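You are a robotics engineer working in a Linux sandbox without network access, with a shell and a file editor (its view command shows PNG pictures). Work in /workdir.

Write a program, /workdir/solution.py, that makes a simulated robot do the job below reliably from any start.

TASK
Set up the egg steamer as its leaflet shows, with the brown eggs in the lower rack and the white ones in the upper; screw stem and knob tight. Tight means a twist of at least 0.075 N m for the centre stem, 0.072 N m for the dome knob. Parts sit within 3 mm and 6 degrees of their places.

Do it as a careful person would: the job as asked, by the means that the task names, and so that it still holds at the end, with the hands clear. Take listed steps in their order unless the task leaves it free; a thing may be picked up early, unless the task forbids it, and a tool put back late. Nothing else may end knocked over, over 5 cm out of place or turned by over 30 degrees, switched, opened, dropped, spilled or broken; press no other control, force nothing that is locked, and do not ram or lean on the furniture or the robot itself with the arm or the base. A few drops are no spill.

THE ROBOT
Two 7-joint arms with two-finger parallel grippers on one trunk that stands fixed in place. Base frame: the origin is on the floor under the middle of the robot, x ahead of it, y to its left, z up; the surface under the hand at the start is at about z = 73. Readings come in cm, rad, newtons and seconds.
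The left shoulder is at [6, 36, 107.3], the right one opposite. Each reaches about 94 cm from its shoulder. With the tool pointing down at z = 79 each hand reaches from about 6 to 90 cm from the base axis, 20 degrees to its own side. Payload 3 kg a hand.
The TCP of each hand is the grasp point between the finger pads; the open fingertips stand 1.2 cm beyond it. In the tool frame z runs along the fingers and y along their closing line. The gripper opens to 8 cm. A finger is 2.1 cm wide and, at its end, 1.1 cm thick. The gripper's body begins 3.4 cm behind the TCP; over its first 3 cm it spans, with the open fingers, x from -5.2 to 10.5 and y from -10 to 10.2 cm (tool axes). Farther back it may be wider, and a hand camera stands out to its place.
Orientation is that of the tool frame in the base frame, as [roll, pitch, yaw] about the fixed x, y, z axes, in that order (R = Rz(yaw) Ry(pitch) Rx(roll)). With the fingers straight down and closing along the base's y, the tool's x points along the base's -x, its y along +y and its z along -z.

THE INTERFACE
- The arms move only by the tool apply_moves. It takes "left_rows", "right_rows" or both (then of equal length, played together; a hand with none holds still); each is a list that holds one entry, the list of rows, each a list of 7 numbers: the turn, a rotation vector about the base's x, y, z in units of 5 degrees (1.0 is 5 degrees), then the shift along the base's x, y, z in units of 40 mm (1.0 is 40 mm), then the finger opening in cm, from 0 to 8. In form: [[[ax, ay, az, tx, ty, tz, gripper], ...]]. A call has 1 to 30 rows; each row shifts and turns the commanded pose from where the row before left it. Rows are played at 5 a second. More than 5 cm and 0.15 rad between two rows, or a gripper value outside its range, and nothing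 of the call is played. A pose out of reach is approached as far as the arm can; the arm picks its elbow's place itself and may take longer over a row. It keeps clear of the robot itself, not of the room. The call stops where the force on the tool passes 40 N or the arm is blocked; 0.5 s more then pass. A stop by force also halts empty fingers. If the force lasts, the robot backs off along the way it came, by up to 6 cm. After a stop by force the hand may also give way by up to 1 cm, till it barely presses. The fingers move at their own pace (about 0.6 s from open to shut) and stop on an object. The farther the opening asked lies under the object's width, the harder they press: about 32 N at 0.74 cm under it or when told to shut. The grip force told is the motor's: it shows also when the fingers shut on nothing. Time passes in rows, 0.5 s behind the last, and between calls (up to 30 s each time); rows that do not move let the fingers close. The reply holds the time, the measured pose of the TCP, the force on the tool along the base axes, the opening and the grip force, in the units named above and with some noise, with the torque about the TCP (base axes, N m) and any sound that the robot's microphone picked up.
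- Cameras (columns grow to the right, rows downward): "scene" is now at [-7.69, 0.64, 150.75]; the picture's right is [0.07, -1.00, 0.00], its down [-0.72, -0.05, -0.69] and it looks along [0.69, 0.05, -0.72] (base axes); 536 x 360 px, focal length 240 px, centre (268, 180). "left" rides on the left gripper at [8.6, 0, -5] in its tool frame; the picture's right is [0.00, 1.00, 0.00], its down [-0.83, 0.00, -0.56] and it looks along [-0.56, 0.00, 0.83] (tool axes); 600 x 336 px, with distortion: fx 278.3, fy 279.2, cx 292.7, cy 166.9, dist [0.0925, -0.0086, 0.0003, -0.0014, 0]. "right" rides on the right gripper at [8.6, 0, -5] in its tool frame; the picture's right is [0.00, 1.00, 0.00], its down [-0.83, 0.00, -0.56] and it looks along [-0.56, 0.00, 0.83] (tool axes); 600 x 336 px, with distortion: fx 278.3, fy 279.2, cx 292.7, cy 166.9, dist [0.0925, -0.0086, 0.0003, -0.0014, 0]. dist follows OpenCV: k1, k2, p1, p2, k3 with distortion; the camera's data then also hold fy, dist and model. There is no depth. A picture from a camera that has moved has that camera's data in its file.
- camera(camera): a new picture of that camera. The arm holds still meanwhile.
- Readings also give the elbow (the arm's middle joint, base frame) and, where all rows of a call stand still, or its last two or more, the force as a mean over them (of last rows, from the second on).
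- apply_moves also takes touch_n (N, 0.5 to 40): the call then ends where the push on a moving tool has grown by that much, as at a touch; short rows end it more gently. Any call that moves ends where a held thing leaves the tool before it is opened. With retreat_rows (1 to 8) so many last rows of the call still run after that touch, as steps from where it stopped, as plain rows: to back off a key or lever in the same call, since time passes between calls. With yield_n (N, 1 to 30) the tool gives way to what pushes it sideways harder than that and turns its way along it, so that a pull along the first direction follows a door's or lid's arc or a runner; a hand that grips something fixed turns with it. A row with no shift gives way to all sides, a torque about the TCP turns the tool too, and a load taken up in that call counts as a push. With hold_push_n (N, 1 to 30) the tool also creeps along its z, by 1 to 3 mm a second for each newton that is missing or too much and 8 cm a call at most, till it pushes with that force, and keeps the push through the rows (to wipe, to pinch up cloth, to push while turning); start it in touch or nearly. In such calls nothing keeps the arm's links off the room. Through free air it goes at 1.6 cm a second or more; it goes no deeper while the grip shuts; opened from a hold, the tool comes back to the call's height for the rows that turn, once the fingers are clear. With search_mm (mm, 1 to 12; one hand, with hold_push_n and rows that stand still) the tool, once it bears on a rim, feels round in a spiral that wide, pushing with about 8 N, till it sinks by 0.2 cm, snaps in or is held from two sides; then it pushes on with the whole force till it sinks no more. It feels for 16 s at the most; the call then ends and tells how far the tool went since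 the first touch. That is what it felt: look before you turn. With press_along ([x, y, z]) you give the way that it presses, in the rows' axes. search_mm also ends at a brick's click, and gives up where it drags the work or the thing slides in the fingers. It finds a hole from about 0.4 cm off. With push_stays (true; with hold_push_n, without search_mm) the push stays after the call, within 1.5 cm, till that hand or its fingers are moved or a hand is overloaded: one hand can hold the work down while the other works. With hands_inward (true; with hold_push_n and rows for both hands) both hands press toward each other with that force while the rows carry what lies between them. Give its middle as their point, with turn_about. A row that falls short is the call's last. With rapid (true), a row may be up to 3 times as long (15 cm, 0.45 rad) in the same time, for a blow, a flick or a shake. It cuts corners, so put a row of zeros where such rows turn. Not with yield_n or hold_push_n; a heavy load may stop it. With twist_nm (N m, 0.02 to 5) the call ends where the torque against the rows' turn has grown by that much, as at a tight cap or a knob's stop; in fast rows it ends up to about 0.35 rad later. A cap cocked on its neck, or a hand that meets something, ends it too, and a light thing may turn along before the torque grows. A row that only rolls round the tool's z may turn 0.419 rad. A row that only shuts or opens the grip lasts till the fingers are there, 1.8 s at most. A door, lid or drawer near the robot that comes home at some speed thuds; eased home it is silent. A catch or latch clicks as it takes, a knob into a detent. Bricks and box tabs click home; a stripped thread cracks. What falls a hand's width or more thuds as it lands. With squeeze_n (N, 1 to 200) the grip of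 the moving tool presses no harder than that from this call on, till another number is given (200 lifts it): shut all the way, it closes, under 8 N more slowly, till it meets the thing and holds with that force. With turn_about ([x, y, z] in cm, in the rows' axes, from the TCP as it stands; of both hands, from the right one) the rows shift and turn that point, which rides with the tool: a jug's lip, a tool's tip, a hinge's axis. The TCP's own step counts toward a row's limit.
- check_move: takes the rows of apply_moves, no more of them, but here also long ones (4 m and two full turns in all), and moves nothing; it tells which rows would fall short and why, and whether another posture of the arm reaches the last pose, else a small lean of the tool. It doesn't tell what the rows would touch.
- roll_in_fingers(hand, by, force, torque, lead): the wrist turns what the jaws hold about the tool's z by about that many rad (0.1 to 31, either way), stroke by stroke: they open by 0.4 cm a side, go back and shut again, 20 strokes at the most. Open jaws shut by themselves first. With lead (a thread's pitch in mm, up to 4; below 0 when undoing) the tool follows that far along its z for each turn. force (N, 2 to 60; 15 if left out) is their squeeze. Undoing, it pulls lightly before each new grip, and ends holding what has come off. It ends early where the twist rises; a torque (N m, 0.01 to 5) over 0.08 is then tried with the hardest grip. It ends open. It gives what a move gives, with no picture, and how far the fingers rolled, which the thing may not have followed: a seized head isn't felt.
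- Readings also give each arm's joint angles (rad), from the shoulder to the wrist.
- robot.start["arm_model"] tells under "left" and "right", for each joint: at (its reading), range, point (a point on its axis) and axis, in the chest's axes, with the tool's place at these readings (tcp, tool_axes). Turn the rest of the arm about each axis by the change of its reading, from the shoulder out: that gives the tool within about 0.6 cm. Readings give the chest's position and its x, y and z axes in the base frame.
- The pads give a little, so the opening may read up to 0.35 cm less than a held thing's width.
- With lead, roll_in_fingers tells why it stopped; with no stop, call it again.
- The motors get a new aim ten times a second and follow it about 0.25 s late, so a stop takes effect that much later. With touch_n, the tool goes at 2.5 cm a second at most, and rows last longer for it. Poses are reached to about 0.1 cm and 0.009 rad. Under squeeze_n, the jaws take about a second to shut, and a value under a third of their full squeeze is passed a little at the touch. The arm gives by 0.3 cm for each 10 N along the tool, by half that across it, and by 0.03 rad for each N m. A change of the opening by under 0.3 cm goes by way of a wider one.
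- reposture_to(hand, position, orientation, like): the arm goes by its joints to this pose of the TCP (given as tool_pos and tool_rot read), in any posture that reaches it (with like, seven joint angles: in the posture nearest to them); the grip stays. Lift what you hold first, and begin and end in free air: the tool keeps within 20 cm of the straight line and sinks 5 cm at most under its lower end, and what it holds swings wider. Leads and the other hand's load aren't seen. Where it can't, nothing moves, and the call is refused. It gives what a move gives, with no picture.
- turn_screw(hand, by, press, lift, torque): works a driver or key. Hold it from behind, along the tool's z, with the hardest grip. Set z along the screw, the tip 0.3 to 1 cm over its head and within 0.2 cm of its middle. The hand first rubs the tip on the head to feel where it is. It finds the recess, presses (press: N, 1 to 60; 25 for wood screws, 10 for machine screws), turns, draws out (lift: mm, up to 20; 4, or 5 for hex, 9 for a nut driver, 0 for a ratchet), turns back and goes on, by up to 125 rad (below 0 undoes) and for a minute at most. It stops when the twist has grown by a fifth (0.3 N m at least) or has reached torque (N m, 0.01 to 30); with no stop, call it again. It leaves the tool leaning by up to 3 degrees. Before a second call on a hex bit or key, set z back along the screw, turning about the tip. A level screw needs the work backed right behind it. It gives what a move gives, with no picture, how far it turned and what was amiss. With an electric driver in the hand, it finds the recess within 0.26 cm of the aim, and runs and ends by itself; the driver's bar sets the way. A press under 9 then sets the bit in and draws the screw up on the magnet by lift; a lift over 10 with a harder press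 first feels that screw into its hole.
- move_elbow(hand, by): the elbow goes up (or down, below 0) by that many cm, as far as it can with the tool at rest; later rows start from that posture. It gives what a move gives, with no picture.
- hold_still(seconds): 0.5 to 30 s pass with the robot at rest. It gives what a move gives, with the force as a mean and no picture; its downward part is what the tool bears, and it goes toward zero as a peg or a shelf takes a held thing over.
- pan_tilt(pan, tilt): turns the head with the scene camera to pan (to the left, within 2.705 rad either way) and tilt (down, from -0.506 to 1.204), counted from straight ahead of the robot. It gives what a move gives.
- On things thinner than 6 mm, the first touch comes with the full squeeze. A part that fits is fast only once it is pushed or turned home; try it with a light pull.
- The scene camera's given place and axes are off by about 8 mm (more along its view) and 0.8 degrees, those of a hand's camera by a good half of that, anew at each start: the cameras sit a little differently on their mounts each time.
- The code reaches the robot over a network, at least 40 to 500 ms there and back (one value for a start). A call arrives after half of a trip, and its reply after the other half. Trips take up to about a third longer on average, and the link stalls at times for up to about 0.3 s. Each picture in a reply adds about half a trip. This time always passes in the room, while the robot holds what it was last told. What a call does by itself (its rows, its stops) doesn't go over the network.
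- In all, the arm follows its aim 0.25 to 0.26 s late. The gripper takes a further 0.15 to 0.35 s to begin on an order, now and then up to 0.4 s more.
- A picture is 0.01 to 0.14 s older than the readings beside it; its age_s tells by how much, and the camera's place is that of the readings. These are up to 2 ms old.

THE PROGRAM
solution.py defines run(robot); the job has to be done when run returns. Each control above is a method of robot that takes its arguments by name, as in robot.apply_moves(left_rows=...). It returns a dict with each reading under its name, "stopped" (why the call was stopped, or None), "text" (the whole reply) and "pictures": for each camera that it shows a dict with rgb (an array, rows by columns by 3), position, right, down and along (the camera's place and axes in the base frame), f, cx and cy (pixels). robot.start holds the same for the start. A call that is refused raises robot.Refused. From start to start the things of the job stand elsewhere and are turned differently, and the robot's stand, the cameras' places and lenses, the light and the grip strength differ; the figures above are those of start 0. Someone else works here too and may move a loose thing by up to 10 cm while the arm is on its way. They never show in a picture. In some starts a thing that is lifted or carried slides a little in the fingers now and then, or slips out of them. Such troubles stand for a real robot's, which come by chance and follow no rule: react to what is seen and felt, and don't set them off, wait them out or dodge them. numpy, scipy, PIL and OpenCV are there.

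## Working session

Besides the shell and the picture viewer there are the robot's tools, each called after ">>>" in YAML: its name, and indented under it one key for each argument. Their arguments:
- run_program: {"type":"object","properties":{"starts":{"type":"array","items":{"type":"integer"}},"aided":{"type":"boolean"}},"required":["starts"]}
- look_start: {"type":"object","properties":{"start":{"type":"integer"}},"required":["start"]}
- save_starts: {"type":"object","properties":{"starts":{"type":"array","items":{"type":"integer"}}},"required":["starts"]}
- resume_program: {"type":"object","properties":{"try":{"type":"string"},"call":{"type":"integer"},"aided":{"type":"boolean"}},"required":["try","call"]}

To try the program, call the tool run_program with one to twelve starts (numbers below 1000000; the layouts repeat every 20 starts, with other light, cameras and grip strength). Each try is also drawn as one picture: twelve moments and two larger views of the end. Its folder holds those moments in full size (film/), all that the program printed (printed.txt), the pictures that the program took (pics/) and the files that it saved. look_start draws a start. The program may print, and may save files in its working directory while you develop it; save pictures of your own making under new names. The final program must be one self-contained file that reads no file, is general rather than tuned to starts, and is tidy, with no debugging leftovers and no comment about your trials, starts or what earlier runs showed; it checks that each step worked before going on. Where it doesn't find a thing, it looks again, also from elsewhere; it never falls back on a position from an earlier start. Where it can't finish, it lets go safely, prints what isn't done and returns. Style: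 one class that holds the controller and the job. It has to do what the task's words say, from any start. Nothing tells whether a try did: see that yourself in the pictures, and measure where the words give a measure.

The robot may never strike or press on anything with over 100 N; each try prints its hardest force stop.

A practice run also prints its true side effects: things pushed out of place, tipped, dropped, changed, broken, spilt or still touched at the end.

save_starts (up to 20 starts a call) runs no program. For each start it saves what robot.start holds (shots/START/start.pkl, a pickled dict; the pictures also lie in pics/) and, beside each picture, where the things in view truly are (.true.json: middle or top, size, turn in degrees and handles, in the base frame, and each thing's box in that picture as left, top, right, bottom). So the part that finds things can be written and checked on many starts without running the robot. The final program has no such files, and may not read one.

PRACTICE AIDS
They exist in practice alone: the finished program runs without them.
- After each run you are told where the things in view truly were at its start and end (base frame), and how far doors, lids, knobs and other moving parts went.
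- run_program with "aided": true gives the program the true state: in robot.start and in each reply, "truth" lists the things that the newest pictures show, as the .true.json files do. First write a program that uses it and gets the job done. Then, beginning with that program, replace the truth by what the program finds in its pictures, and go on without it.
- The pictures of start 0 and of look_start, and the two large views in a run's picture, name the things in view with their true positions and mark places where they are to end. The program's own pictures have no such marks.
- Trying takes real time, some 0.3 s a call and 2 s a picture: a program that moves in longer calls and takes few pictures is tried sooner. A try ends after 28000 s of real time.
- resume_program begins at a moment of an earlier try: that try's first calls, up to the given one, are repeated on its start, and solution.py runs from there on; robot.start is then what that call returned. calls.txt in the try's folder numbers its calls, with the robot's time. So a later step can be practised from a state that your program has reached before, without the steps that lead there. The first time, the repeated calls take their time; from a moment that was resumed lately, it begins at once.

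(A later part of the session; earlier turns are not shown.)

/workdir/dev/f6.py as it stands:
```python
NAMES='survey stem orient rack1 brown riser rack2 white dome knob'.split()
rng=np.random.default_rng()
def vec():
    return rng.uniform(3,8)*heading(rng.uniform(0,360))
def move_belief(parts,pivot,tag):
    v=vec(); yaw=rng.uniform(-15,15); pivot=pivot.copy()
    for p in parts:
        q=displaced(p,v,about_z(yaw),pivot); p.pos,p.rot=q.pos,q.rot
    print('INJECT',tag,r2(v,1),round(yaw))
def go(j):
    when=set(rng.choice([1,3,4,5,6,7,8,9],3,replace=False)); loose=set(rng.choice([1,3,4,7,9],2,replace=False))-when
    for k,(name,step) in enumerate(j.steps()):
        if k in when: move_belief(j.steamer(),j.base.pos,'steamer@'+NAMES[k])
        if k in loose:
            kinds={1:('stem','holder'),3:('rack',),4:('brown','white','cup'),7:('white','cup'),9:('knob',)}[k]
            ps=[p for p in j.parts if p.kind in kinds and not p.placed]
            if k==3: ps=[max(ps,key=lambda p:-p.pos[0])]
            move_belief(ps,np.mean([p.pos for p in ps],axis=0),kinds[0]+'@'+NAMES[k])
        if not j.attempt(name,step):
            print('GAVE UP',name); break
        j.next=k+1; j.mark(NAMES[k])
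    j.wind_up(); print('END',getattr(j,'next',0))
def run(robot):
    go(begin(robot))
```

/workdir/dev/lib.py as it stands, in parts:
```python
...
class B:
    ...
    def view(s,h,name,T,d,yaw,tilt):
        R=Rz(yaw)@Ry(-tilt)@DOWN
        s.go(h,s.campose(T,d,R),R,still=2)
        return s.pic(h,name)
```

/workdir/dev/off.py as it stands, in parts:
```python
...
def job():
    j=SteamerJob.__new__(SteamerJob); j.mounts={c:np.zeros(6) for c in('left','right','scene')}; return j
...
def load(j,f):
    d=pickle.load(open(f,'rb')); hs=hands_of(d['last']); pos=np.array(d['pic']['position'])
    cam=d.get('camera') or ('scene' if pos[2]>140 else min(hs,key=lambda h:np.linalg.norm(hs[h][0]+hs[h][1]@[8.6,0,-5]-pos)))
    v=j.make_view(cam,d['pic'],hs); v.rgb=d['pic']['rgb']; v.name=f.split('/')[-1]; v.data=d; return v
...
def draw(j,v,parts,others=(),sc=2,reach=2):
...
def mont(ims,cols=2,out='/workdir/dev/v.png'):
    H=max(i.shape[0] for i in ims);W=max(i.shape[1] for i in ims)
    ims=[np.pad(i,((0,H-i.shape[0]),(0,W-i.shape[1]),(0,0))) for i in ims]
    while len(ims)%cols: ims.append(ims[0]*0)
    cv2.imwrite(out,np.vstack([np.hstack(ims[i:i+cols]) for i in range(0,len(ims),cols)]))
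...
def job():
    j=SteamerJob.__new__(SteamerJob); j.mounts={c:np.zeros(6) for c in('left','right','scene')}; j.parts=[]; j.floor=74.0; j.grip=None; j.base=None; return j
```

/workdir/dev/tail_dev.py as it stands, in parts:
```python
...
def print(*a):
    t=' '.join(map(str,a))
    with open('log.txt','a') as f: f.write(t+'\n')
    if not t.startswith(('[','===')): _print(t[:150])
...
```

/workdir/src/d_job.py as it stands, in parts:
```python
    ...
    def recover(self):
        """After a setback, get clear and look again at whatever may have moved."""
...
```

>>> run_program:
  starts: [30,36,34,26]
  aided: true

```text
start 30: the program ran to its end; ended at 1064 s after 552 calls; force stops 0; side effects: none; picture: runs/039_start30/film.png
truly, at the start (base frame, cm): steamer base middle [69.0, 4.5, 77.0], turned -90.0 degrees; egg rack middle [72.4, -28.3, 77.4], turned -90.0 degrees; brown egg middle [53.5, -8.9, 77.4], turned -90.0 degrees; brown egg middle [60.5, -8.9, 77.4], turned -90.0 degrees; brown egg middle [67.5, -8.9, 77.4], turned -90.0 degrees; brown egg middle [74.5, -8.9, 77.4], turned -90.0 degrees; egg rack middle [55.6, -28.3, 77.4], turned -90.0 degrees; white egg middle [53.5, -15.7, 77.4], turned -90.0 degrees; white egg middle [60.5, -15.7, 77.4], turned -90.0 degrees; white egg middle [67.5, -15.7, 77.4], turned -90.0 degrees; white egg middle [74.5, -15.7, 77.4], turned -90.0 degrees; riser ring middle [72.6, 36.0, 77.7], turned -90.0 degrees; steamer dome middle [55.4, 36.0, 78.3], turned -90.0 degrees; centre stem middle [70.0, 19.5, 82.5], turned -90.0 degrees; dome knob middle [59.0, 19.5, 75.2], turned -90.0 degrees; stem holder middle [70.0, 19.5, 75.6], turned -90.0 degrees
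truly, at the end (base frame, cm): steamer base middle [69.0, 4.5, 77.0], turned -90.0 degrees; egg rack middle [69.0, 4.5, 88.8], turned -91.0 degrees; brown egg middle [72.1, 7.4, 80.9], turned -155.0 degrees; brown egg middle [66.1, 7.6, 80.9], turned -95.0 degrees; brown egg middle [71.9, 1.5, 80.9], turned -54.0 degrees; brown egg middle [65.9, 1.6, 80.9], turned -125.0 degrees; egg rack middle [69.0, 4.5, 82.4], turned -92.0 degrees; white egg middle [72.0, 7.5, 87.3], turned -160.0 degrees; white egg middle [66.0, 7.6, 87.3], turned -97.0 degrees; white egg middle [71.9, 1.5, 87.3], turned -16.0 degrees; white egg middle [65.9, 1.6, 87.3], turned -87.0 degrees; riser ring middle [69.0, 4.4, 82.7], turned -60.0 degrees; steamer dome middle [69.0, 4.4, 89.7], turned -90.0 degrees; dome knob middle [69.0, 4.5, 94.9], turned -120.0 degrees; mill top nut middle [75.0, -51.3, 73.8], turned -90.0 degrees; pepper mill head middle [79.5, -45.2, 74.7], turned -90.0 degrees
INJECT steamer@rack1 [-6.4, -4.6, 0.0] -2
Setback at "put the lower rack in": the steamer is not where it was
INJECT steamer@brown [1.3, 5.3, 0.0] 7
Setback at "put the brown eggs in": the steamer is not where it was
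INJECT steamer@riser [6.6, 1.5, 0.0] 7
Setback at "put the riser ring on": the steamer is not where it was
INJECT white@white [-7.4, 0.6, 0.0] 12
Setback at "put the white eggs in": the white is not where it was
END 10

start 36: the program ran to its end; ended at 577 s after 321 calls; force stops 0; side effects: none; picture: runs/039_start36/film.png
truly, at the start (base frame, cm): steamer base middle [69.0, 4.5, 77.0], turned -90.0 degrees; egg rack middle [72.4, -28.3, 77.4], turned -90.0 degrees; brown egg middle [53.5, -8.9, 77.4], turned -90.0 degrees; brown egg middle [60.5, -8.9, 77.4], turned -90.0 degrees; brown egg middle [67.5, -8.9, 77.4], turned -90.0 degrees; brown egg middle [74.5, -8.9, 77.4], turned -90.0 degrees; egg rack middle [55.6, -28.3, 77.4], turned -90.0 degrees; white egg middle [53.5, -15.7, 77.4], turned -90.0 degrees; white egg middle [60.5, -15.7, 77.4], turned -90.0 degrees; white egg middle [67.5, -15.7, 77.4], turned -90.0 degrees; white egg middle [74.5, -15.7, 77.4], turned -90.0 degrees; riser ring middle [72.6, 36.0, 77.7], turned -90.0 degrees; steamer dome middle [55.4, 36.0, 78.3], turned -90.0 degrees; centre stem middle [70.0, 19.5, 82.5], turned -90.0 degrees; dome knob middle [59.0, 19.5, 75.2], turned -90.0 degrees; stem holder middle [70.0, 19.5, 75.6], turned -90.0 degrees
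truly, at the end (base frame, cm): steamer base middle [69.0, 4.5, 77.0], turned -90.0 degrees; egg rack middle [72.4, -28.3, 77.4], turned -90.0 degrees; brown egg middle [53.5, -9.1, 77.2], turned -89.0 degrees; brown egg middle [72.0, 7.5, 80.9], turned -161.0 degrees; brown egg middle [67.5, -8.8, 77.4], turned -90.0 degrees; brown egg middle [74.5, -8.9, 77.4], turned -90.0 degrees; egg rack middle [69.0, 4.5, 82.4], turned -90.0 degrees; white egg middle [53.5, -15.6, 77.4], turned -90.0 degrees; white egg middle [60.5, -15.6, 77.4], turned -90.0 degrees; white egg middle [67.5, -15.6, 77.4], turned -90.0 degrees; white egg middle [74.5, -15.7, 77.4], turned -90.0 degrees; riser ring middle [72.6, 36.0, 77.7], turned -90.0 degrees; steamer dome middle [55.4, 36.0, 78.3], turned -90.0 degrees; centre stem middle [69.0, 4.5, 86.9], turned -90.0 degrees; dome knob middle [59.0, 19.5, 75.2], turned -90.0 degrees; mill top nut middle [75.0, -51.3, 73.8], turned -90.0 degrees
INJECT rack@rack1 [2.8, -2.0, 0.0] -2
Setback at "put the lower rack in": the rack is not where it was
INJECT brown@brown [-2.6, 2.3, 0.0] 0
Setback at "put the brown eggs in": the brown is not where it was
   ! 193 apply_moves ['heard: thud', 'stopped in row 9 (left hand): the held thing left the tool; the commanded pose is now the measured one']
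Setback at "put the brown eggs in": the brown has left the fingers
Setback at "put the brown eggs in": the brown comes to rest +0.4 cm off
Setback at "put the brown eggs in": the brown comes to rest +0.4 cm off
Setback at "put the brown eggs in": the brown comes to rest +0.5 cm off
Setback at "put the brown eggs in": the brown comes to rest +0.5 cm off
Setback at "put the brown eggs in": the brown comes to rest +0.5 cm off
Setback at "put the brown eggs in": the brown comes to rest +0.5 cm off
GAVE UP put the brown eggs in
END 4

start 34: the program ran to its end; ended at 1048 s after 592 calls; force stops 0; side effects: none; picture: runs/039_start34/film.png
truly, at the start (base frame, cm): steamer base middle [69.0, 4.5, 77.0], turned -90.0 degrees; egg rack middle [72.4, -28.3, 77.4], turned -90.0 degrees; brown egg middle [53.5, -8.9, 77.4], turned -90.0 degrees; brown egg middle [60.5, -8.9, 77.4], turned -90.0 degrees; brown egg middle [67.5, -8.9, 77.4], turned -90.0 degrees; brown egg middle [74.5, -8.9, 77.4], turned -90.0 degrees; egg rack middle [55.6, -28.3, 77.4], turned -90.0 degrees; white egg middle [53.5, -15.7, 77.4], turned -90.0 degrees; white egg middle [60.5, -15.7, 77.4], turned -90.0 degrees; white egg middle [67.5, -15.7, 77.4], turned -90.0 degrees; white egg middle [74.5, -15.7, 77.4], turned -90.0 degrees; riser ring middle [72.6, 36.0, 77.7], turned -90.0 degrees; steamer dome middle [55.4, 36.0, 78.3], turned -90.0 degrees; centre stem middle [70.0, 19.5, 82.5], turned -90.0 degrees; dome knob middle [59.0, 19.5, 75.2], turned -90.0 degrees; stem holder middle [70.0, 19.5, 75.6], turned -90.0 degrees
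truly, at the end (base frame, cm): steamer base middle [69.0, 4.5, 77.0], turned -90.0 degrees; egg rack middle [69.1, 4.5, 88.8], turned -91.0 degrees; brown egg middle [72.0, 7.4, 80.9], turned -160.0 degrees; brown egg middle [66.0, 7.5, 80.9], turned -93.0 degrees; brown egg middle [72.0, 1.4, 80.9], turned -55.0 degrees; brown egg middle [66.0, 1.5, 80.9], turned -117.0 degrees; egg rack middle [69.0, 4.4, 82.4], turned -91.0 degrees; white egg middle [72.1, 7.4, 87.3], turned -160.0 degrees; white egg middle [66.1, 7.5, 87.3], turned -89.0 degrees; white egg middle [72.0, 1.4, 87.3], turned -22.0 degrees; white egg middle [66.0, 1.6, 87.3], turned -92.0 degrees; riser ring middle [69.1, 4.4, 82.7], turned -60.0 degrees; steamer dome middle [69.1, 4.4, 89.7], turned -90.0 degrees; dome knob middle [69.0, 4.5, 94.9], turned -112.0 degrees; mill top nut middle [75.0, -51.3, 73.8], turned -90.0 degrees; pepper mill head middle [79.5, -45.2, 74.7], turned -90.0 degrees
INJECT stem@stem [-1.9, 3.6, 0.0] 8
Setback at "screw the stem tight": the stem is not where it was
INJECT steamer@rack2 [6.3, 0.9, 0.0] -6
Setback at "put the upper rack in": the steamer is not where it was
INJECT steamer@white [4.4, 1.2, 0.0] -1
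Setback at "put the white eggs in": the steamer is not where it was
INJECT steamer@dome [5.0, -4.9, 0.0] -3
Setback at "put the dome on": the steamer is not where it was
INJECT knob@knob [-5.8, -3.4, 0.0] -10
Setback at "screw the knob tight": the knob is not where it was
END 10

start 26: the program ran to its end; ended at 1306 s after 656 calls; force stops 0; side effects: none; picture: runs/039_start26/film.png
truly, at the start (base frame, cm): steamer base middle [69.0, 4.5, 77.0], turned -90.0 degrees; egg rack middle [72.4, -28.3, 77.4], turned -90.0 degrees; brown egg middle [53.5, -8.9, 77.4], turned -90.0 degrees; brown egg middle [60.5, -8.9, 77.4], turned -90.0 degrees; brown egg middle [67.5, -8.9, 77.4], turned -90.0 degrees; brown egg middle [74.5, -8.9, 77.4], turned -90.0 degrees; egg rack middle [55.6, -28.3, 77.4], turned -90.0 degrees; white egg middle [53.5, -15.7, 77.4], turned -90.0 degrees; white egg middle [60.5, -15.7, 77.4], turned -90.0 degrees; white egg middle [67.5, -15.7, 77.4], turned -90.0 degrees; white egg middle [74.5, -15.7, 77.4], turned -90.0 degrees; riser ring middle [72.6, 36.0, 77.7], turned -90.0 degrees; steamer dome middle [55.4, 36.0, 78.3], turned -90.0 degrees; centre stem middle [70.0, 19.5, 82.5], turned -90.0 degrees; dome knob middle [59.0, 19.5, 75.2], turned -90.0 degrees; pulp egg holder middle [64.0, -12.3, 75.1], turned -90.0 degrees
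truly, at the end (base frame, cm): steamer base middle [69.1, 4.7, 77.0], turned -88.0 degrees; egg rack middle [72.4, -28.3, 77.4], turned -90.0 degrees; brown egg middle [72.1, 7.9, 81.0], turned -165.0 degrees; brown egg middle [66.2, 7.6, 81.2], turned -25.0 degrees; brown egg middle [74.0, 3.9, 81.5], turned -27.0 degrees; brown egg middle [66.1, 2.0, 81.2], turned -138.0 degrees; egg rack middle [69.1, 4.7, 82.4], turned -90.0 degrees; white egg middle [53.5, -15.7, 77.4], turned -90.0 degrees; white egg middle [60.5, -15.7, 77.4], turned -90.0 degrees; white egg middle [67.5, -15.7, 77.4], turned -90.0 degrees; white egg middle [74.5, -15.7, 77.4], turned -90.0 degrees; riser ring middle [68.2, 4.3, 84.5], turned -62.0 degrees; steamer dome middle [55.4, 36.0, 78.3], turned -90.0 degrees; centre stem middle [69.1, 4.7, 86.9], turned -89.0 degrees; dome knob middle [59.0, 19.5, 75.2], turned -90.0 degrees; mill top nut middle [75.0, -51.3, 73.8], turned -90.0 degrees
INJECT steamer@stem [5.9, 1.2, 0.0] -13
Setback at "screw the stem tight": the steamer is not where it was
INJECT brown@brown [-1.3, 5.1, 0.0] -14
Setback at "put the brown eggs in": the brown is not where it was
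INJECT steamer@riser [0.7, -7.1, 0.0] -11
Setback at "put the riser ring on": the steamer is not where it was
Setback at "put the riser ring on": the riser does not sit well
   ! 380 apply_moves ['left hand out of reach, approached as far as the arm can: row 4 (row 4: the arm is stretched; short by 1.3 cm and 0.105 rad)']
Setback at "put the riser ring on": a pose is out of reach
   ! 434 apply_moves ['left hand out of reach, approached as far as the arm can: row 4 (row 4: the arm is stretched; short by 1.4 cm and 0.105 rad)']
Setback at "put the riser ring on": a pose is out of reach
   ! 489 apply_moves ['left hand out of reach, approached as far as the arm can: row 4 (row 4: the arm is stretched; short by 1.3 cm and 0.105 rad)']
Setback at "put the riser ring on": a pose is out of reach
   ! 543 apply_moves ['left hand out of reach, approached as far as the arm can: row 4 (row 4: the arm is stretched; short by 1.4 cm and 0.105 rad)']
Setback at "put the riser ring on": a pose is out of reach
   ! 598 apply_moves ['left hand out of reach, approached as far as the arm can: row 4 (row 4: the arm is stretched; short by 1.3 cm and 0.105 rad)']
Setback at "put the riser ring on": a pose is out of reach
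   ! 653 apply_moves ['left hand out of reach, approached as far as the arm can: row 3 (row 3: joint 1 at its end (1 is at the shoulder); short by 1.4
Setback at "put the riser ring on": a pose is out of reach
GAVE UP put the riser ring on
END 5
```

```bash
cd /workdir; sed -n '/INJECT brown/,$p' runs/039_start36/log.txt | cut -c1-220 | head -60
```

```text
INJECT brown@brown [-2.6, 2.3, 0.0] 0
[170 v35 t290] there brown d [0.09, 0.05, 0.01] tilt 0.0 yaw -0 sh 0.04/95 err[-2.6, 2.3, 0.1] T(tilt 0 yaw 0 foot 74.6)
[176 v38 t298] there brown d [0.0, -0.01, 0.0] tilt 0.0 yaw -0 sh 0.01/174 err[-2.6, 2.3, 0.1] T(tilt 0 yaw 0 foot 74.6)
Setback at "put the brown eggs in": the brown is not where it was
=== setback176 done at call 176 t 297.9 cpu 35 q [1.1, 0.4, -0.2, 1.9, 0.0, 0.9, 1.8] [0.0, -0.0, -0.2, 2.3, -0.0, 0.9, -0.2]
[183 v41 t310] there rack d [-0.1, 0.15, 0.05] tilt 0.0 yaw 0 sh 0.77/347 err[0.0, 0.0, 0.1] T(tilt 0 yaw 0 foot 74.2)
[183 v41 t310] there riser d [-0.12, -0.1, -0.05] tilt 0.0 yaw 0 sh 1.00/7 err[-0.0, -0.0, 0.2] T(tilt 0 yaw 0 foot 74.2)
[183 v41 t310] there dome d [0.0, 0.0, 0.0] tilt 0.0 yaw -0 sh 0.00/0 err[-0.0, -0.1, 0.2] T(tilt 0 yaw 0 foot 74.2)
[183 v41 t310] there brown d [-0.0, -0.06, 0.01] tilt 0.0 yaw -0 sh 0.03/147 err[-2.6, 2.3, 0.1] T(tilt 0 yaw 0 foot 74.6)
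[183 v41 t310] there brown d [0.06, 0.02, 0.0] tilt 0.0 yaw -0 sh 0.01/174 err[-2.6, 2.3, 0.1] T(tilt 0 yaw 0 foot 74.6)
[183 v41 t310] there brown d [0.04, -0.1, -0.0] tilt 0.0 yaw -0 sh 0.00/68 err[-2.5, 2.3, 0.1] T(tilt 0 yaw 0 foot 74.6)
[183 v41 t310] there brown d [-0.17, -0.18, -0.01] tilt 0.0 yaw -0 sh 0.05/109 err[-2.6, 2.3, 0.1] T(tilt 0 yaw 0 foot 74.6)
[183 v41 t310] there white d [-0.27, -0.06, -0.02] tilt 0.0 yaw -0 sh 0.14/183 err[-2.6, 2.3, 0.1] T(tilt 0 yaw 0 foot 74.6)
[183 v41 t310] there white d [0.19, 0.36, 0.03] tilt 0.0 yaw -0 sh 0.20/162 err[-2.6, 2.3, 0.1] T(tilt 0 yaw 0 foot 74.6)
[183 v41 t310] there white d [0.03, -0.35, -0.01] tilt 0.0 yaw -0 sh 0.18/66 err[-2.6, 2.2, 0.1] T(tilt 0 yaw 0 foot 74.6)
[183 v41 t310] there white d [0.21, -0.07, 0.05] tilt 0.0 yaw -0 sh 0.19/127 err[-2.6, 2.3, 0.1] T(tilt 0 yaw 0 foot 74.6)
[183 v41 t310] there knob d [0.01, 0.03, -0.06] tilt 0.0 yaw 0 sh 0.97/38 err[-0.0, -0.0, 0.1] T(tilt 0 yaw 0 foot 74.2)
[183 v41 t310] found brown False [53.54, -8.92, 74.73] tilt 0.4 yaw -0 sh 0.96/165 err[0.0, -0.0, 0.1] T(tilt 0 yaw 0 foot 74.6) | base [68.97, 4.41, 74.29] err[-0.0, -0.1, 0.1] T(tilt 0 yaw 0 foot 74.2)
[183 v41 t310] found brown False [60.56, -8.97, 74.72] tilt 1.5 yaw -0 sh 0.98/135 err[0.0, 0.0, 0.1] T(tilt 0 yaw 0 foot 74.6) | base [68.97, 4.41, 74.29] err[-0.0, -0.1, 0.1] T(tilt 0 yaw 0 foot 74.2)
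[183 v41 t310] found brown False [67.55, -8.91, 74.74] tilt 1.2 yaw -0 sh 0.88/93 err[-0.0, 0.0, 0.1] T(tilt 0 yaw 0 foot 74.6) | base [68.97, 4.41, 74.29] err[-0.0, -0.1, 0.1] T(tilt 0 yaw 0 foot 74.2)
[183 v41 t310] found brown False [74.71, -8.96, 74.7] tilt 4.5 yaw -0 sh 0.96/56 err[0.0, 0.1, 0.1] T(tilt 0 yaw 0 foot 74.6) | base [68.97, 4.41, 74.29] err[-0.0, -0.1, 0.1] T(tilt 0 yaw 0 foot 74.2)
[183 v41 t310] found white False [53.72, -15.8, 74.75] tilt 3.5 yaw -0 sh 0.99/176 err[0.1, -0.0, 0.1] T(tilt 0 yaw 0 foot 74.6) | base [68.97, 4.41, 74.29] err[-0.0, -0.1, 0.1] T(tilt 0 yaw 0 foot 74.2)
[183 v41 t310] found white False [60.72, -15.71, 74.75] tilt 3.2 yaw -0 sh 0.93/139 err[0.1, 0.0, 0.1] T(tilt 0 yaw 0 foot 74.6) | base [68.97, 4.41, 74.29] err[-0.0, -0.1, 0.1] T(tilt 0 yaw 0 foot 74.2)
[183 v41 t310] found white False [67.74, -15.7, 74.74] tilt 4.4 yaw -0 sh 0.93/101 err[0.0, 0.1, 0.1] T(tilt 0 yaw 0 foot 74.6) | base [68.97, 4.41, 74.29] err[-0.0, -0.1, 0.1] T(tilt 0 yaw 0 foot 74.2)
[183 v41 t310] found white False [74.54, -15.84, 74.71] tilt 4.0 yaw -0 sh 0.91/45 err[-0.0, 0.0, 0.1] T(tilt 0 yaw 0 foot 74.6) | base [68.97, 4.41, 74.29] err[-0.0, -0.1, 0.1] T(tilt 0 yaw 0 foot 74.2)
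[186 v42 t325] there brown d [-0.08, 0.06, 0.01] tilt 0.4 yaw -0 sh 0.95/95 err[0.0, -0.0, 0.1] T(tilt 0 yaw 0 foot 74.6)
[191 v42 t333] took 0.0 brown  p [53.45, -8.78, 78.31] yaw -45 F [0.0, 0.0, 0.6] Mz -0.01 w 4.02 7.9
   ! 193 apply_moves ['heard: thud', 'stopped in row 9 (left hand): the held thing left the tool; the commanded pose is now the measured one']
Setback at "put the brown eggs in": the brown has left the fingers
=== setback193 done at call 193 t 337.4 cpu 44 q [1.0, 0.3, -0.3, 2.1, 0.2, 0.5, -0.2] [0.2, -0.1, -0.4, 2.3, -0.0, 0.9, -0.2]
[203 v45 t353] there rack d [-0.03, 0.08, -0.01] tilt 0.0 yaw 0 sh 0.84/421 err[0.0, 0.0, 0.1] T(tilt 0 yaw 0 foot 74.2)
[203 v45 t353] there riser d [-0.09, -0.14, -0.06] tilt 0.0 yaw 0 sh 1.00/4 err[-0.0, -0.0, 0.2] T(tilt 0 yaw 0 foot 74.2)
[203 v45 t353] there dome d [0.0, 0.0, 0.0] tilt 0.0 yaw -0 sh 0.00/0 err[-0.0, -0.1, 0.2] T(tilt 0 yaw 0 foot 74.2)
[203 v45 t353] there knob d [-0.04, -0.0, -0.04] tilt 0.0 yaw 0 sh 0.97/38 err[-0.0, -0.0, 0.1] T(tilt 0 yaw 0 foot 74.2)
[203 v45 t353] there brown d [-0.01, 0.02, -0.01] tilt 1.5 yaw -0 sh 0.99/142 err[0.0, 0.0, 0.1] T(tilt 0 yaw 0 foot 74.6)
[203 v45 t353] there brown d [0.0, 0.02, -0.01] tilt 1.2 yaw -0 sh 0.91/104 err[-0.0, 0.0, 0.1] T(tilt 0 yaw 0 foot 74.6)
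[203 v45 t353] there brown d [0.0, 0.02, -0.01] tilt 4.5 yaw -0 sh 0.97/65 err[0.0, 0.1, 0.1] T(tilt 0 yaw 0 foot 74.6)
[203 v45 t353] there white d [-0.01, 0.0, -0.01] tilt 3.5 yaw -0 sh 0.99/189 err[0.1, -0.0, 0.1] T(tilt 0 yaw 0 foot 74.6)
[203 v45 t353] there white d [-0.0, 0.01, -0.01] tilt 3.2 yaw -0 sh 0.95/150 err[0.1, 0.0, 0.1] T(tilt 0 yaw 0 foot 74.6)
[203 v45 t353] there white d [0.01, -0.01, 0.01] tilt 4.4 yaw -0 sh 0.93/120 err[0.0, 0.1, 0.1] T(tilt 0 yaw 0 foot 74.6)
[203 v45 t353] there white d [-0.01, 0.01, 0.0] tilt 4.0 yaw -0 sh 0.85/62 err[-0.0, 0.0, 0.1] T(tilt 0 yaw 0 foot 74.6)
[203 v45 t353] found brown False [53.74, -7.92, 74.79] tilt 28.0 yaw 1 sh 0.98/191 err[-0.0, -0.0, 0.2] T(tilt 31 yaw 0 foot 73.5) | base [68.97, 4.41, 74.29] err[-0.0, -0.1, 0.1] T(tilt 0 yaw 0 foot 74.2)
[206 v46 t365] there brown d [-0.09, 0.04, 0.05] tilt 1.5 yaw -0 sh 0.88/95 err[0.0, 0.0, 0.1] T(tilt 0 yaw 0 foot 74.6)
[211 v46 t372] took 0.0 brown  p [60.41, -8.66, 78.2] yaw -45 F [0.1, 0.6, -0.8] Mz -0.03 w 4.07 10.6
[215 v47 t383] load brown d [0.03, -0.0, 0.03] tilt 0.5 yaw -71 sh 0.93/82 err[-0.0, -0.0, 0.1] T(tilt 1 yaw -70 foot 79.8) | base [68.93, 4.38, 74.28] 0.69
[218 v47 t388] lower 3.489 True h 4.15 p [71.98, 7.63, 81.89] yaw -115 F [1.7, 1.2, -1.0] Mz 0.01 w 4.07 10.2
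[219 v47 t390] press 0.0 0 h 4.02 p [72.03, 7.67, 81.76] yaw -115 F [-0.2, 1.3, 4.0] Mz -0.03 w 4.07 10.2
[225 v48 t402] there brown d [-0.04, 0.06, 0.04] tilt 28.0 yaw 1 sh 0.92/99 err[-0.0, -0.0, 0.2] T(tilt 31 yaw 0 foot 73.5)
[228 v48 t408] took 0.0 brown  p [53.44, -9.01, 78.03] yaw -60 F [-0.3, -1.9, 0.4] Mz -0.04 w 4.33 9.6
[232 v49 t416] load brown d [0.53, -0.14, -0.04] tilt 8.2 yaw 17 sh 0.72/96 err[0.1, -0.0, 0.0] T(tilt 3 yaw 16 foot 79.7) | base [69.11, 4.43, 74.29] 0.68
[236 v50 t421] load brown d [-0.09, 0.08, 0.05] tilt 1.9 yaw 14 sh 0.63/79 err[0.1, -0.1, 0.1] T(tilt 9 yaw 12 foot 78.7) | base [69.08, 4.45, 74.29] 0.76
[240 v50 t426] lower 3.458 True h 4.31 p [65.85, 8.02, 82.07] yaw -45 F [0.1, 1.1, 0.6] Mz 0.0 w 4.33 9.4
[241 v50 t429] press 0.0 0 h 4.30 p [65.85, 8.02, 82.06] yaw -45 F [-1.1, 0.2, 5.1] Mz 0.05 w 4.33 9.6
[242 v50 t431] press 0.0 0 h 4.30 p [65.85, 8.02, 82.06] yaw -45 F [-0.1, -0.5, 3.9] Mz -0.01 w 4.33 9.5
[243 v50 t434] press 0.0 0 h 4.30 p [65.85, 8.02, 82.06] yaw -45 F [-0.4, -1.0, 1.5] Mz -0.01 w 4.33 9.3
Setback at "put the brown eggs in": the brown comes to rest +0.4 cm off
=== setback243 done at call 243 t 434.0 cpu 54 q [0.4, 0.6, 0.0, 1.9, 1.4, 0.5, -1.5] [0.2, -0.0, -0.4, 2.3, -0.0, 0.9, -0.2]
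[250 v52 t445] load brown d [0.03, -0.04, -0.05] tilt 0.1 yaw 15 sh 0.76/93 err[0.1, -0.2, 0.0] T(tilt 7 yaw 13 foot 79.5) | base [69.08, 4.42, 74.29] 0.71
[254 v52 t450] lower 3.458 True h 4.32 p [65.71, 7.99, 82.12] yaw -45 F [0.2, -0.2, 0.5] Mz 0.0 w 4.33 9.2
[255 v52 t453] press 0.0 0 h 4.31 p [65.71, 7.99, 82.11] yaw -45 F [-0.6, -0.4, 3.4] Mz 0.0 w 4.33 9.6
```

```bash
cd /workdir; sed -n '/INJECT brown/,$p' runs/039_start26/log.txt | cut -c1-220 | grep -v "there " | head -64
```

```text
INJECT brown@brown [-1.3, 5.1, 0.0] -14
Setback at "put the brown eggs in": the brown is not where it was
=== setback166 done at call 166 t 315.2 cpu 33 q [1.1, 0.4, -0.3, 2.0, 0.0, 0.8, 1.7] [0.3, -0.0, -0.5, 2.3, -0.0, 0.9, -0.2]
[192 v49 t359] found brown False [53.39, -9.02, 74.69] tilt 2.5 yaw 0 sh 0.96/360 err[-0.1, -0.0, 0.1] T(tilt 0 yaw 0 foot 74.6) | base [69.08, 4.61, 74.21] err[-0.0, 0.0, 0.1] T(tilt 0 yaw 2 foot 74.2)
[192 v49 t359] found brown False [60.36, -9.16, 74.69] tilt 4.9 yaw 0 sh 0.98/405 err[-0.1, -0.0, 0.1] T(tilt 0 yaw 0 foot 74.6) | base [69.08, 4.61, 74.21] err[-0.0, 0.0, 0.1] T(tilt 0 yaw 2 foot 74.2)
[192 v49 t359] found brown False [67.46, -8.97, 74.67] tilt 1.6 yaw -0 sh 0.98/378 err[-0.1, 0.0, 0.1] T(tilt 0 yaw 0 foot 74.6) | base [69.08, 4.61, 74.21] err[-0.0, 0.0, 0.1] T(tilt 0 yaw 2 foot 74.2)
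[192 v49 t359] found brown False [74.41, -8.89, 74.65] tilt 0.6 yaw 0 sh 0.99/283 err[-0.1, 0.0, 0.1] T(tilt 0 yaw 0 foot 74.6) | base [69.08, 4.61, 74.21] err[-0.0, 0.0, 0.1] T(tilt 0 yaw 2 foot 74.2)
[192 v49 t359] found white False [53.44, -15.76, 74.7] tilt 1.1 yaw 0 sh 0.97/363 err[-0.1, -0.0, 0.1] T(tilt 0 yaw 0 foot 74.6) | base [69.08, 4.61, 74.21] err[-0.0, 0.0, 0.1] T(tilt 0 yaw 2 foot 74.2)
[192 v49 t359] found white False [60.47, -15.77, 74.7] tilt 1.4 yaw -0 sh 0.94/368 err[-0.1, -0.0, 0.1] T(tilt 0 yaw 0 foot 74.6) | base [69.08, 4.61, 74.21] err[-0.0, 0.0, 0.1] T(tilt 0 yaw 2 foot 74.2)
[192 v49 t359] found white False [67.47, -15.82, 74.71] tilt 2.3 yaw -0 sh 0.96/359 err[-0.1, -0.0, 0.1] T(tilt 0 yaw 0 foot 74.6) | base [69.08, 4.61, 74.21] err[-0.0, 0.0, 0.1] T(tilt 0 yaw 2 foot 74.2)
[192 v49 t359] found white False [74.46, -15.79, 74.67] tilt 1.5 yaw -0 sh 0.98/286 err[-0.1, -0.0, 0.1] T(tilt 0 yaw 0 foot 74.6) | base [69.08, 4.61, 74.21] err[-0.0, 0.0, 0.1] T(tilt 0 yaw 2 foot 74.2)
[202 v50 t392] took 0.0 brown  p [53.36, -8.77, 78.22] yaw -45 F [1.0, 1.1, 0.2] Mz 0.03 w 4.06 10.7
[207 v51 t406] load brown d [-0.03, -0.13, -0.1] tilt 0.3 yaw -70 sh 0.89/73 err[-0.0, -0.2, -0.0] T(tilt 2 yaw -70 foot 79.8) | base [69.1, 4.54, 74.21] 0.69
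[211 v51 t413] lower 3.483 True h 3.94 p [72.22, 7.77, 81.79] yaw -115 F [0.0, -0.2, -0.6] Mz 0.02 w 4.06 9.7
[212 v51 t416] press 0.0 0 h 3.92 p [72.19, 7.8, 81.77] yaw -115 F [-0.3, 1.2, 3.2] Mz 0.01 w 4.06 10.0
[221 v52 t437] took 0.0 brown  p [60.27, -8.77, 78.22] yaw -45 F [-1.1, 0.2, 0.7] Mz 0.02 w 4.07 10.3
[225 v53 t449] load brown d [0.17, 0.06, -0.07] tilt 1.8 yaw 1 sh 0.84/75 err[0.1, -0.0, 0.1] T(tilt 5 yaw 1 foot 79.6) | base [69.2, 4.57, 74.21] 0.66
[229 v53 t456] lower 3.471 True h 3.96 p [65.87, 7.64, 81.79] yaw -44 F [0.3, 0.1, 0.8] Mz -0.02 w 4.08 10.9
[230 v53 t459] press 0.0 0 h 3.95 p [65.87, 7.64, 81.78] yaw -44 F [0.5, -0.2, 3.0] Mz -0.02 w 4.08 9.8
[242 v54 t483] took 0.0 brown  p [67.51, -9.16, 78.15] yaw 80 F [-0.1, 0.1, -0.3] Mz 0.01 w 4.09 9.9
[246 v55 t492] load brown d [-0.08, 0.09, -0.1] tilt 0.2 yaw 35 sh 0.86/71 err[-0.1, 0.1, 0.0] T(tilt 2 yaw 35 foot 79.8) | base [69.06, 4.61, 74.22] 0.74
[250 v55 t499] lower 3.463 True h 4.01 p [72.39, 1.28, 81.8] yaw 115 F [-0.3, -0.9, 0.3] Mz 0.0 w 4.12 9.9
[251 v55 t502] press 0.0 0 h 3.92 p [72.35, 1.28, 81.71] yaw 115 F [-0.3, 1.2, 2.8] Mz 0.0 w 4.12 9.9
[261 v56 t519] took 0.0 brown  p [74.4, -9.12, 78.14] yaw 80 F [0.9, 0.0, -0.8] Mz -0.03 w 4.09 8.5
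[265 v57 t527] load brown d [0.09, 0.05, -0.18] tilt 0.1 yaw -34 sh 0.85/66 err[0.1, 0.1, -0.1] T(tilt 1 yaw -34 foot 79.8) | base [69.08, 4.58, 74.21] 0.70
[269 v57 t535] lower 3.451 True h 3.87 p [65.9, 1.32, 81.74] yaw 46 F [-0.4, -0.5, -0.2] Mz -0.01 w 4.09 7.8
[270 v57 t537] press 0.0 0 h 3.86 p [65.91, 1.34, 81.73] yaw 46 F [-1.5, 0.9, 4.7] Mz 0.0 w 4.09 8.5
[280 v60 t552] inspect brown True [-0.03, -0.07, 0.05] tilt 2.7 yaw -70 sh 0.98/120 err[-0.1, -0.1, 0.1] T(tilt 2 yaw -70 foot 78.1) | base [69.04, 4.59, 74.24] err[-0.1, -0.0, 0.1] T(tilt 0 yaw 2 foot 74.2)
[280 v60 t552] inspect brown True [0.03, -0.04, 0.1] tilt 3.1 yaw 1 sh 0.99/190 err[-0.1, -0.0, 0.1] T(tilt 4 yaw 1 foot 78.0) | base [69.04, 4.6, 74.25] err[-0.1, -0.0, 0.1] T(tilt 0 yaw 2 foot 74.2)
[280 v60 t552] inspect brown True [-0.03, -0.04, 0.09] tilt 0.2 yaw 35 sh 0.94/140 err[-0.1, 0.0, 0.1] T(tilt 2 yaw 35 foot 78.1) | base [69.04, 4.6, 74.25] err[-0.1, -0.0, 0.1] T(tilt 0 yaw 2 foot 74.2)
[280 v60 t552] inspect brown True [-0.02, 0.06, 0.12] tilt 1.3 yaw -34 sh 1.00/195 err[-0.1, 0.0, 0.1] T(tilt 1 yaw -34 foot 78.1) | base [69.04, 4.59, 74.24] err[-0.1, -0.0, 0.1] T(tilt 0 yaw 2 foot 74.2)
=== brown done at call 280 t 551.6 cpu 71 q [0.2, -0.0, -0.4, 2.3, -0.0, 0.9, -0.2] [1.1, 0.8, -0.6, 1.3, 0.4, 1.2, 1.4]
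INJECT steamer@riser [0.7, -7.1, 0.0] -11
[288 v61 t574] took 0.0 riser  p [76.22, 42.18, 79.81] yaw -30 F [0.2, -0.1, -0.7] Mz 0.01 w 0.83 20.7
[293 v63 t584] load riser d [-0.05, 1.25, -1.19] tilt 10.0 yaw 30 sh 0.63/208 err[0.1, 0.1, -0.1] T(tilt 10 yaw 28 foot 96.0) | base [69.61, -2.49, 74.24] 0.13
Setback at "put the riser ring on": the steamer is not where it was
=== setback293 done at call 293 t 584.2 cpu 72 q [0.8, 0.4, -0.4, 1.8, -0.1, 0.6, 0.6] [1.3, -0.1, -1.1, 2.2, 0.4, 0.8, -1.2]
[300 v66 t597] load riser d [0.1, 0.23, -0.03] tilt 0.3 yaw 29 sh 0.61/203 err[0.2, 0.3, -0.2] T(tilt 0 yaw 28 foot 99.0) | base [69.01, 4.82, 74.24] 0.57
[300 v66 t597] tilt 12.0 0 h 24.65 p [69.24, 11.64, 104.59] yaw -0 F [0.1, -0.4, -1.5] Mz -0.01 w 0.76 21.5
[303 v68 t602] load riser d [-0.14, -0.25, 0.04] tilt 12.0 yaw 29 sh 0.77/182 err[0.0, 0.1, -0.1] T(tilt 11 yaw 27 foot 86.8) | base [69.02, 4.82, 74.24] 0.54
[308 v70 t607] load riser d [-0.03, -0.03, 0.02] tilt 12.0 yaw 29 sh 0.74/178 err[0.0, 0.0, -0.1] T(tilt 11 yaw 27 foot 85.8) | base [69.02, 4.83, 74.24] 0.49
[314 v72 t616] load riser d [0.01, -0.0, -0.01] tilt 12.0 yaw 29 sh 0.83/157 err[-0.0, 0.0, -0.1] T(tilt 11 yaw 27 foot 80.4) | base [69.05, 4.82, 74.24] 0.49
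[318 v72 t624] lower 6.116 True h 6.42 p [68.13, 11.8, 86.28] yaw -2 F [0.6, 0.1, -0.3] Mz 0.08 w 0.76 21.4
[323 v74 t629] inspect riser False [-0.87, 0.53, 0.35] tilt 0.6 yaw 29 sh 0.12/374 err[-0.0, 1.0, -1.4] T(tilt 16 yaw 28 foot 78.6) | base [69.02, 4.8, 74.24] err[-0.1, 0.1, 0.1] T(tilt 0 yaw 2 foot 74.2)
Setback at "put the riser ring on": the riser does not sit well
=== setback323 done at call 323 t 628.9 cpu 81 q [0.7, 0.4, -0.3, 2.3, 0.1, -0.2, 0.4] [1.4, -0.0, -1.1, 2.1, 0.4, 0.8, -1.1]
[333 v77 t648] inspect riser False [-0.72, -0.38, 1.23] tilt 5.2 yaw 29 sh 0.18/771 err[0.1, 0.1, -0.5] T(tilt 16 yaw 28 foot 78.6) | base [69.09, 4.75, 74.26] err[-0.0, 0.0, 0.1] T(tilt 0 yaw 2 foot 74.2)
   ! 380 apply_moves ['left hand out of reach, approached as far as the arm can: row 4 (row 4: the arm is stretched; short by 1.3 cm and 0.105 rad)']
Setback at "put the riser ring on": a pose is out of reach
=== setback380 done at call 380 t 745.8 cpu 128 q [0.4, 1.1, -0.3, 0.5, 0.1, 2.1, -0.3] [0.3, 0.9, -0.3, 0.7, 0.5, 1.9, 0.6]
   ! 434 apply_moves ['left hand out of reach, approached as far as the arm can: row 4 (row 4: the arm is stretched; short by 1.4 cm and 0.105 rad)']
Setback at "put the riser ring on": a pose is out of reach
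=== setback434 done at call 434 t 851.8 cpu 171 q [0.6, 1.1, -0.8, 0.6, 0.5, 2.1, -0.4] [0.1, 0.9, 0.1, 0.7, 0.3, 1.9, 0.7]
   ! 489 apply_moves ['left hand out of reach, approached as far as the arm can: row 4 (row 4: the arm is stretched; short by 1.3 cm and 0.105 rad)']
Setback at "put the riser ring on": a pose is out of reach
=== setback489 done at call 489 t 959.7 cpu 213 q [0.4, 1.0, -0.3, 0.6, 0.1, 2.0, -0.3] [-0.0, 1.0, 0.5, 0.7, -0.0, 1.9, 0.8]
   ! 543 apply_moves ['left hand out of reach, approached as far as the arm can: row 4 (row 4: the arm is stretched; short by 1.4 cm and 0.105 rad)']
Setback at "put the riser ring on": a pose is out of reach
=== setback543 done at call 543 t 1077.2 cpu 268 q [0.6, 1.1, -0.8, 0.6, 0.5, 2.1, -0.4] [-0.1, 1.0, 0.6, 0.8, -0.1, 1.9, 0.8]
   ! 598 apply_moves ['left hand out of reach, approached as far as the arm can: row 4 (row 4: the arm is stretched; short by 1.3 cm and 0.105 rad)']
Setback at "put the riser ring on": a pose is out of reach
=== setback598 done at call 598 t 1188.4 cpu 313 q [0.4, 1.0, -0.3, 0.6, 0.1, 2.0, -0.3] [-2.7, -1.0, 2.4, 0.7, 0.9, 2.0, 0.6]
   ! 653 apply_moves ['left hand out of reach, approached as far as the arm can: row 3 (row 3: joint 1 at its end (1 is at the shoulder); short by 1.4 cm and 0.105 rad)']
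Setback at "put the riser ring on": a pose is out of reach
```

```bash
cd /workdir
cat > dev/show.py <<'E'
exec(open('/workdir/dev/off.py').read())
j=job(); ims=[]
for n in sys.argv[2:]:
    v=load(j,f'/workdir/runs/{sys.argv[1]}/v{int(n):03d}.pkl'); j.mounts=v.data['mounts']
    P=[Record(**p) for p in v.data['parts']]
    ims.append(draw(j,v,P,sc=1))
    if v.data['truth']: print(n,[(t['name'][:5],t['centre'],t['tilt']) for t in v.data['truth'] if t['name'] in('brown egg','riser ring')])
mont(ims,2)
E
python dev/show.py 039_start26 63 64 66 70 72 74 75 77
```

```text
63 [('brown', [72.1, 7.9, 81.0], 21), ('brown', [65.8, 8.1, 81.2], 112), ('brown', [74.0, 4.0, 81.5], 104), ('brown', [66.2, 2.1, 81.2], 35), ('riser', [69.6, -1.8, 101.3], 10)]
64 [('brown', [72.1, 7.9, 81.0], 21), ('brown', [65.8, 8.1, 81.2], 112), ('brown', [74.0, 4.0, 81.5], 104), ('brown', [66.2, 2.1, 81.2], 35), ('riser', [69.6, -1.8, 100.0], 10)]
66 [('brown', [72.1, 7.9, 81.0], 21), ('brown', [65.8, 8.1, 81.2], 112), ('brown', [74.0, 4.0, 81.5], 104), ('brown', [66.2, 2.1, 81.2], 35), ('riser', [68.9, 4.6, 102.6], 0)]
70 [('brown', [72.1, 7.9, 81.0], 21), ('brown', [65.8, 8.1, 81.2], 112), ('brown', [74.0, 4.0, 81.5], 104), ('brown', [66.2, 2.1, 81.2], 35), ('riser', [68.1, 4.8, 91.3], 11)]
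72 [('brown', [72.1, 7.9, 81.0], 20), ('brown', [66.1, 7.9, 81.2], 94), ('brown', [74.1, 3.9, 81.5], 104), ('brown', [66.2, 2.0, 81.2], 34), ('riser', [68.1, 4.9, 85.9], 11)]
74 [('brown', [72.1, 7.9, 81.0], 20), ('brown', [66.2, 7.6, 81.2], 76), ('brown', [74.0, 3.9, 81.5], 103), ('brown', [66.1, 2.0, 81.2], 34), ('riser', [68.2, 4.3, 84.5], 16)]
75 [('brown', [72.1, 7.9, 81.0], 20), ('brown', [66.2, 7.6, 81.2], 76), ('brown', [74.0, 3.9, 81.5], 103), ('brown', [66.1, 2.0, 81.2], 34), ('riser', [68.2, 4.3, 84.5], 16)]
77 [('brown', [72.1, 7.9, 81.0], 20), ('brown', [66.2, 7.6, 81.2], 76), ('brown', [74.0, 3.9, 81.5], 103), ('brown', [66.1, 2.0, 81.2], 34), ('riser', [68.2, 4.3, 84.5], 16)]
```

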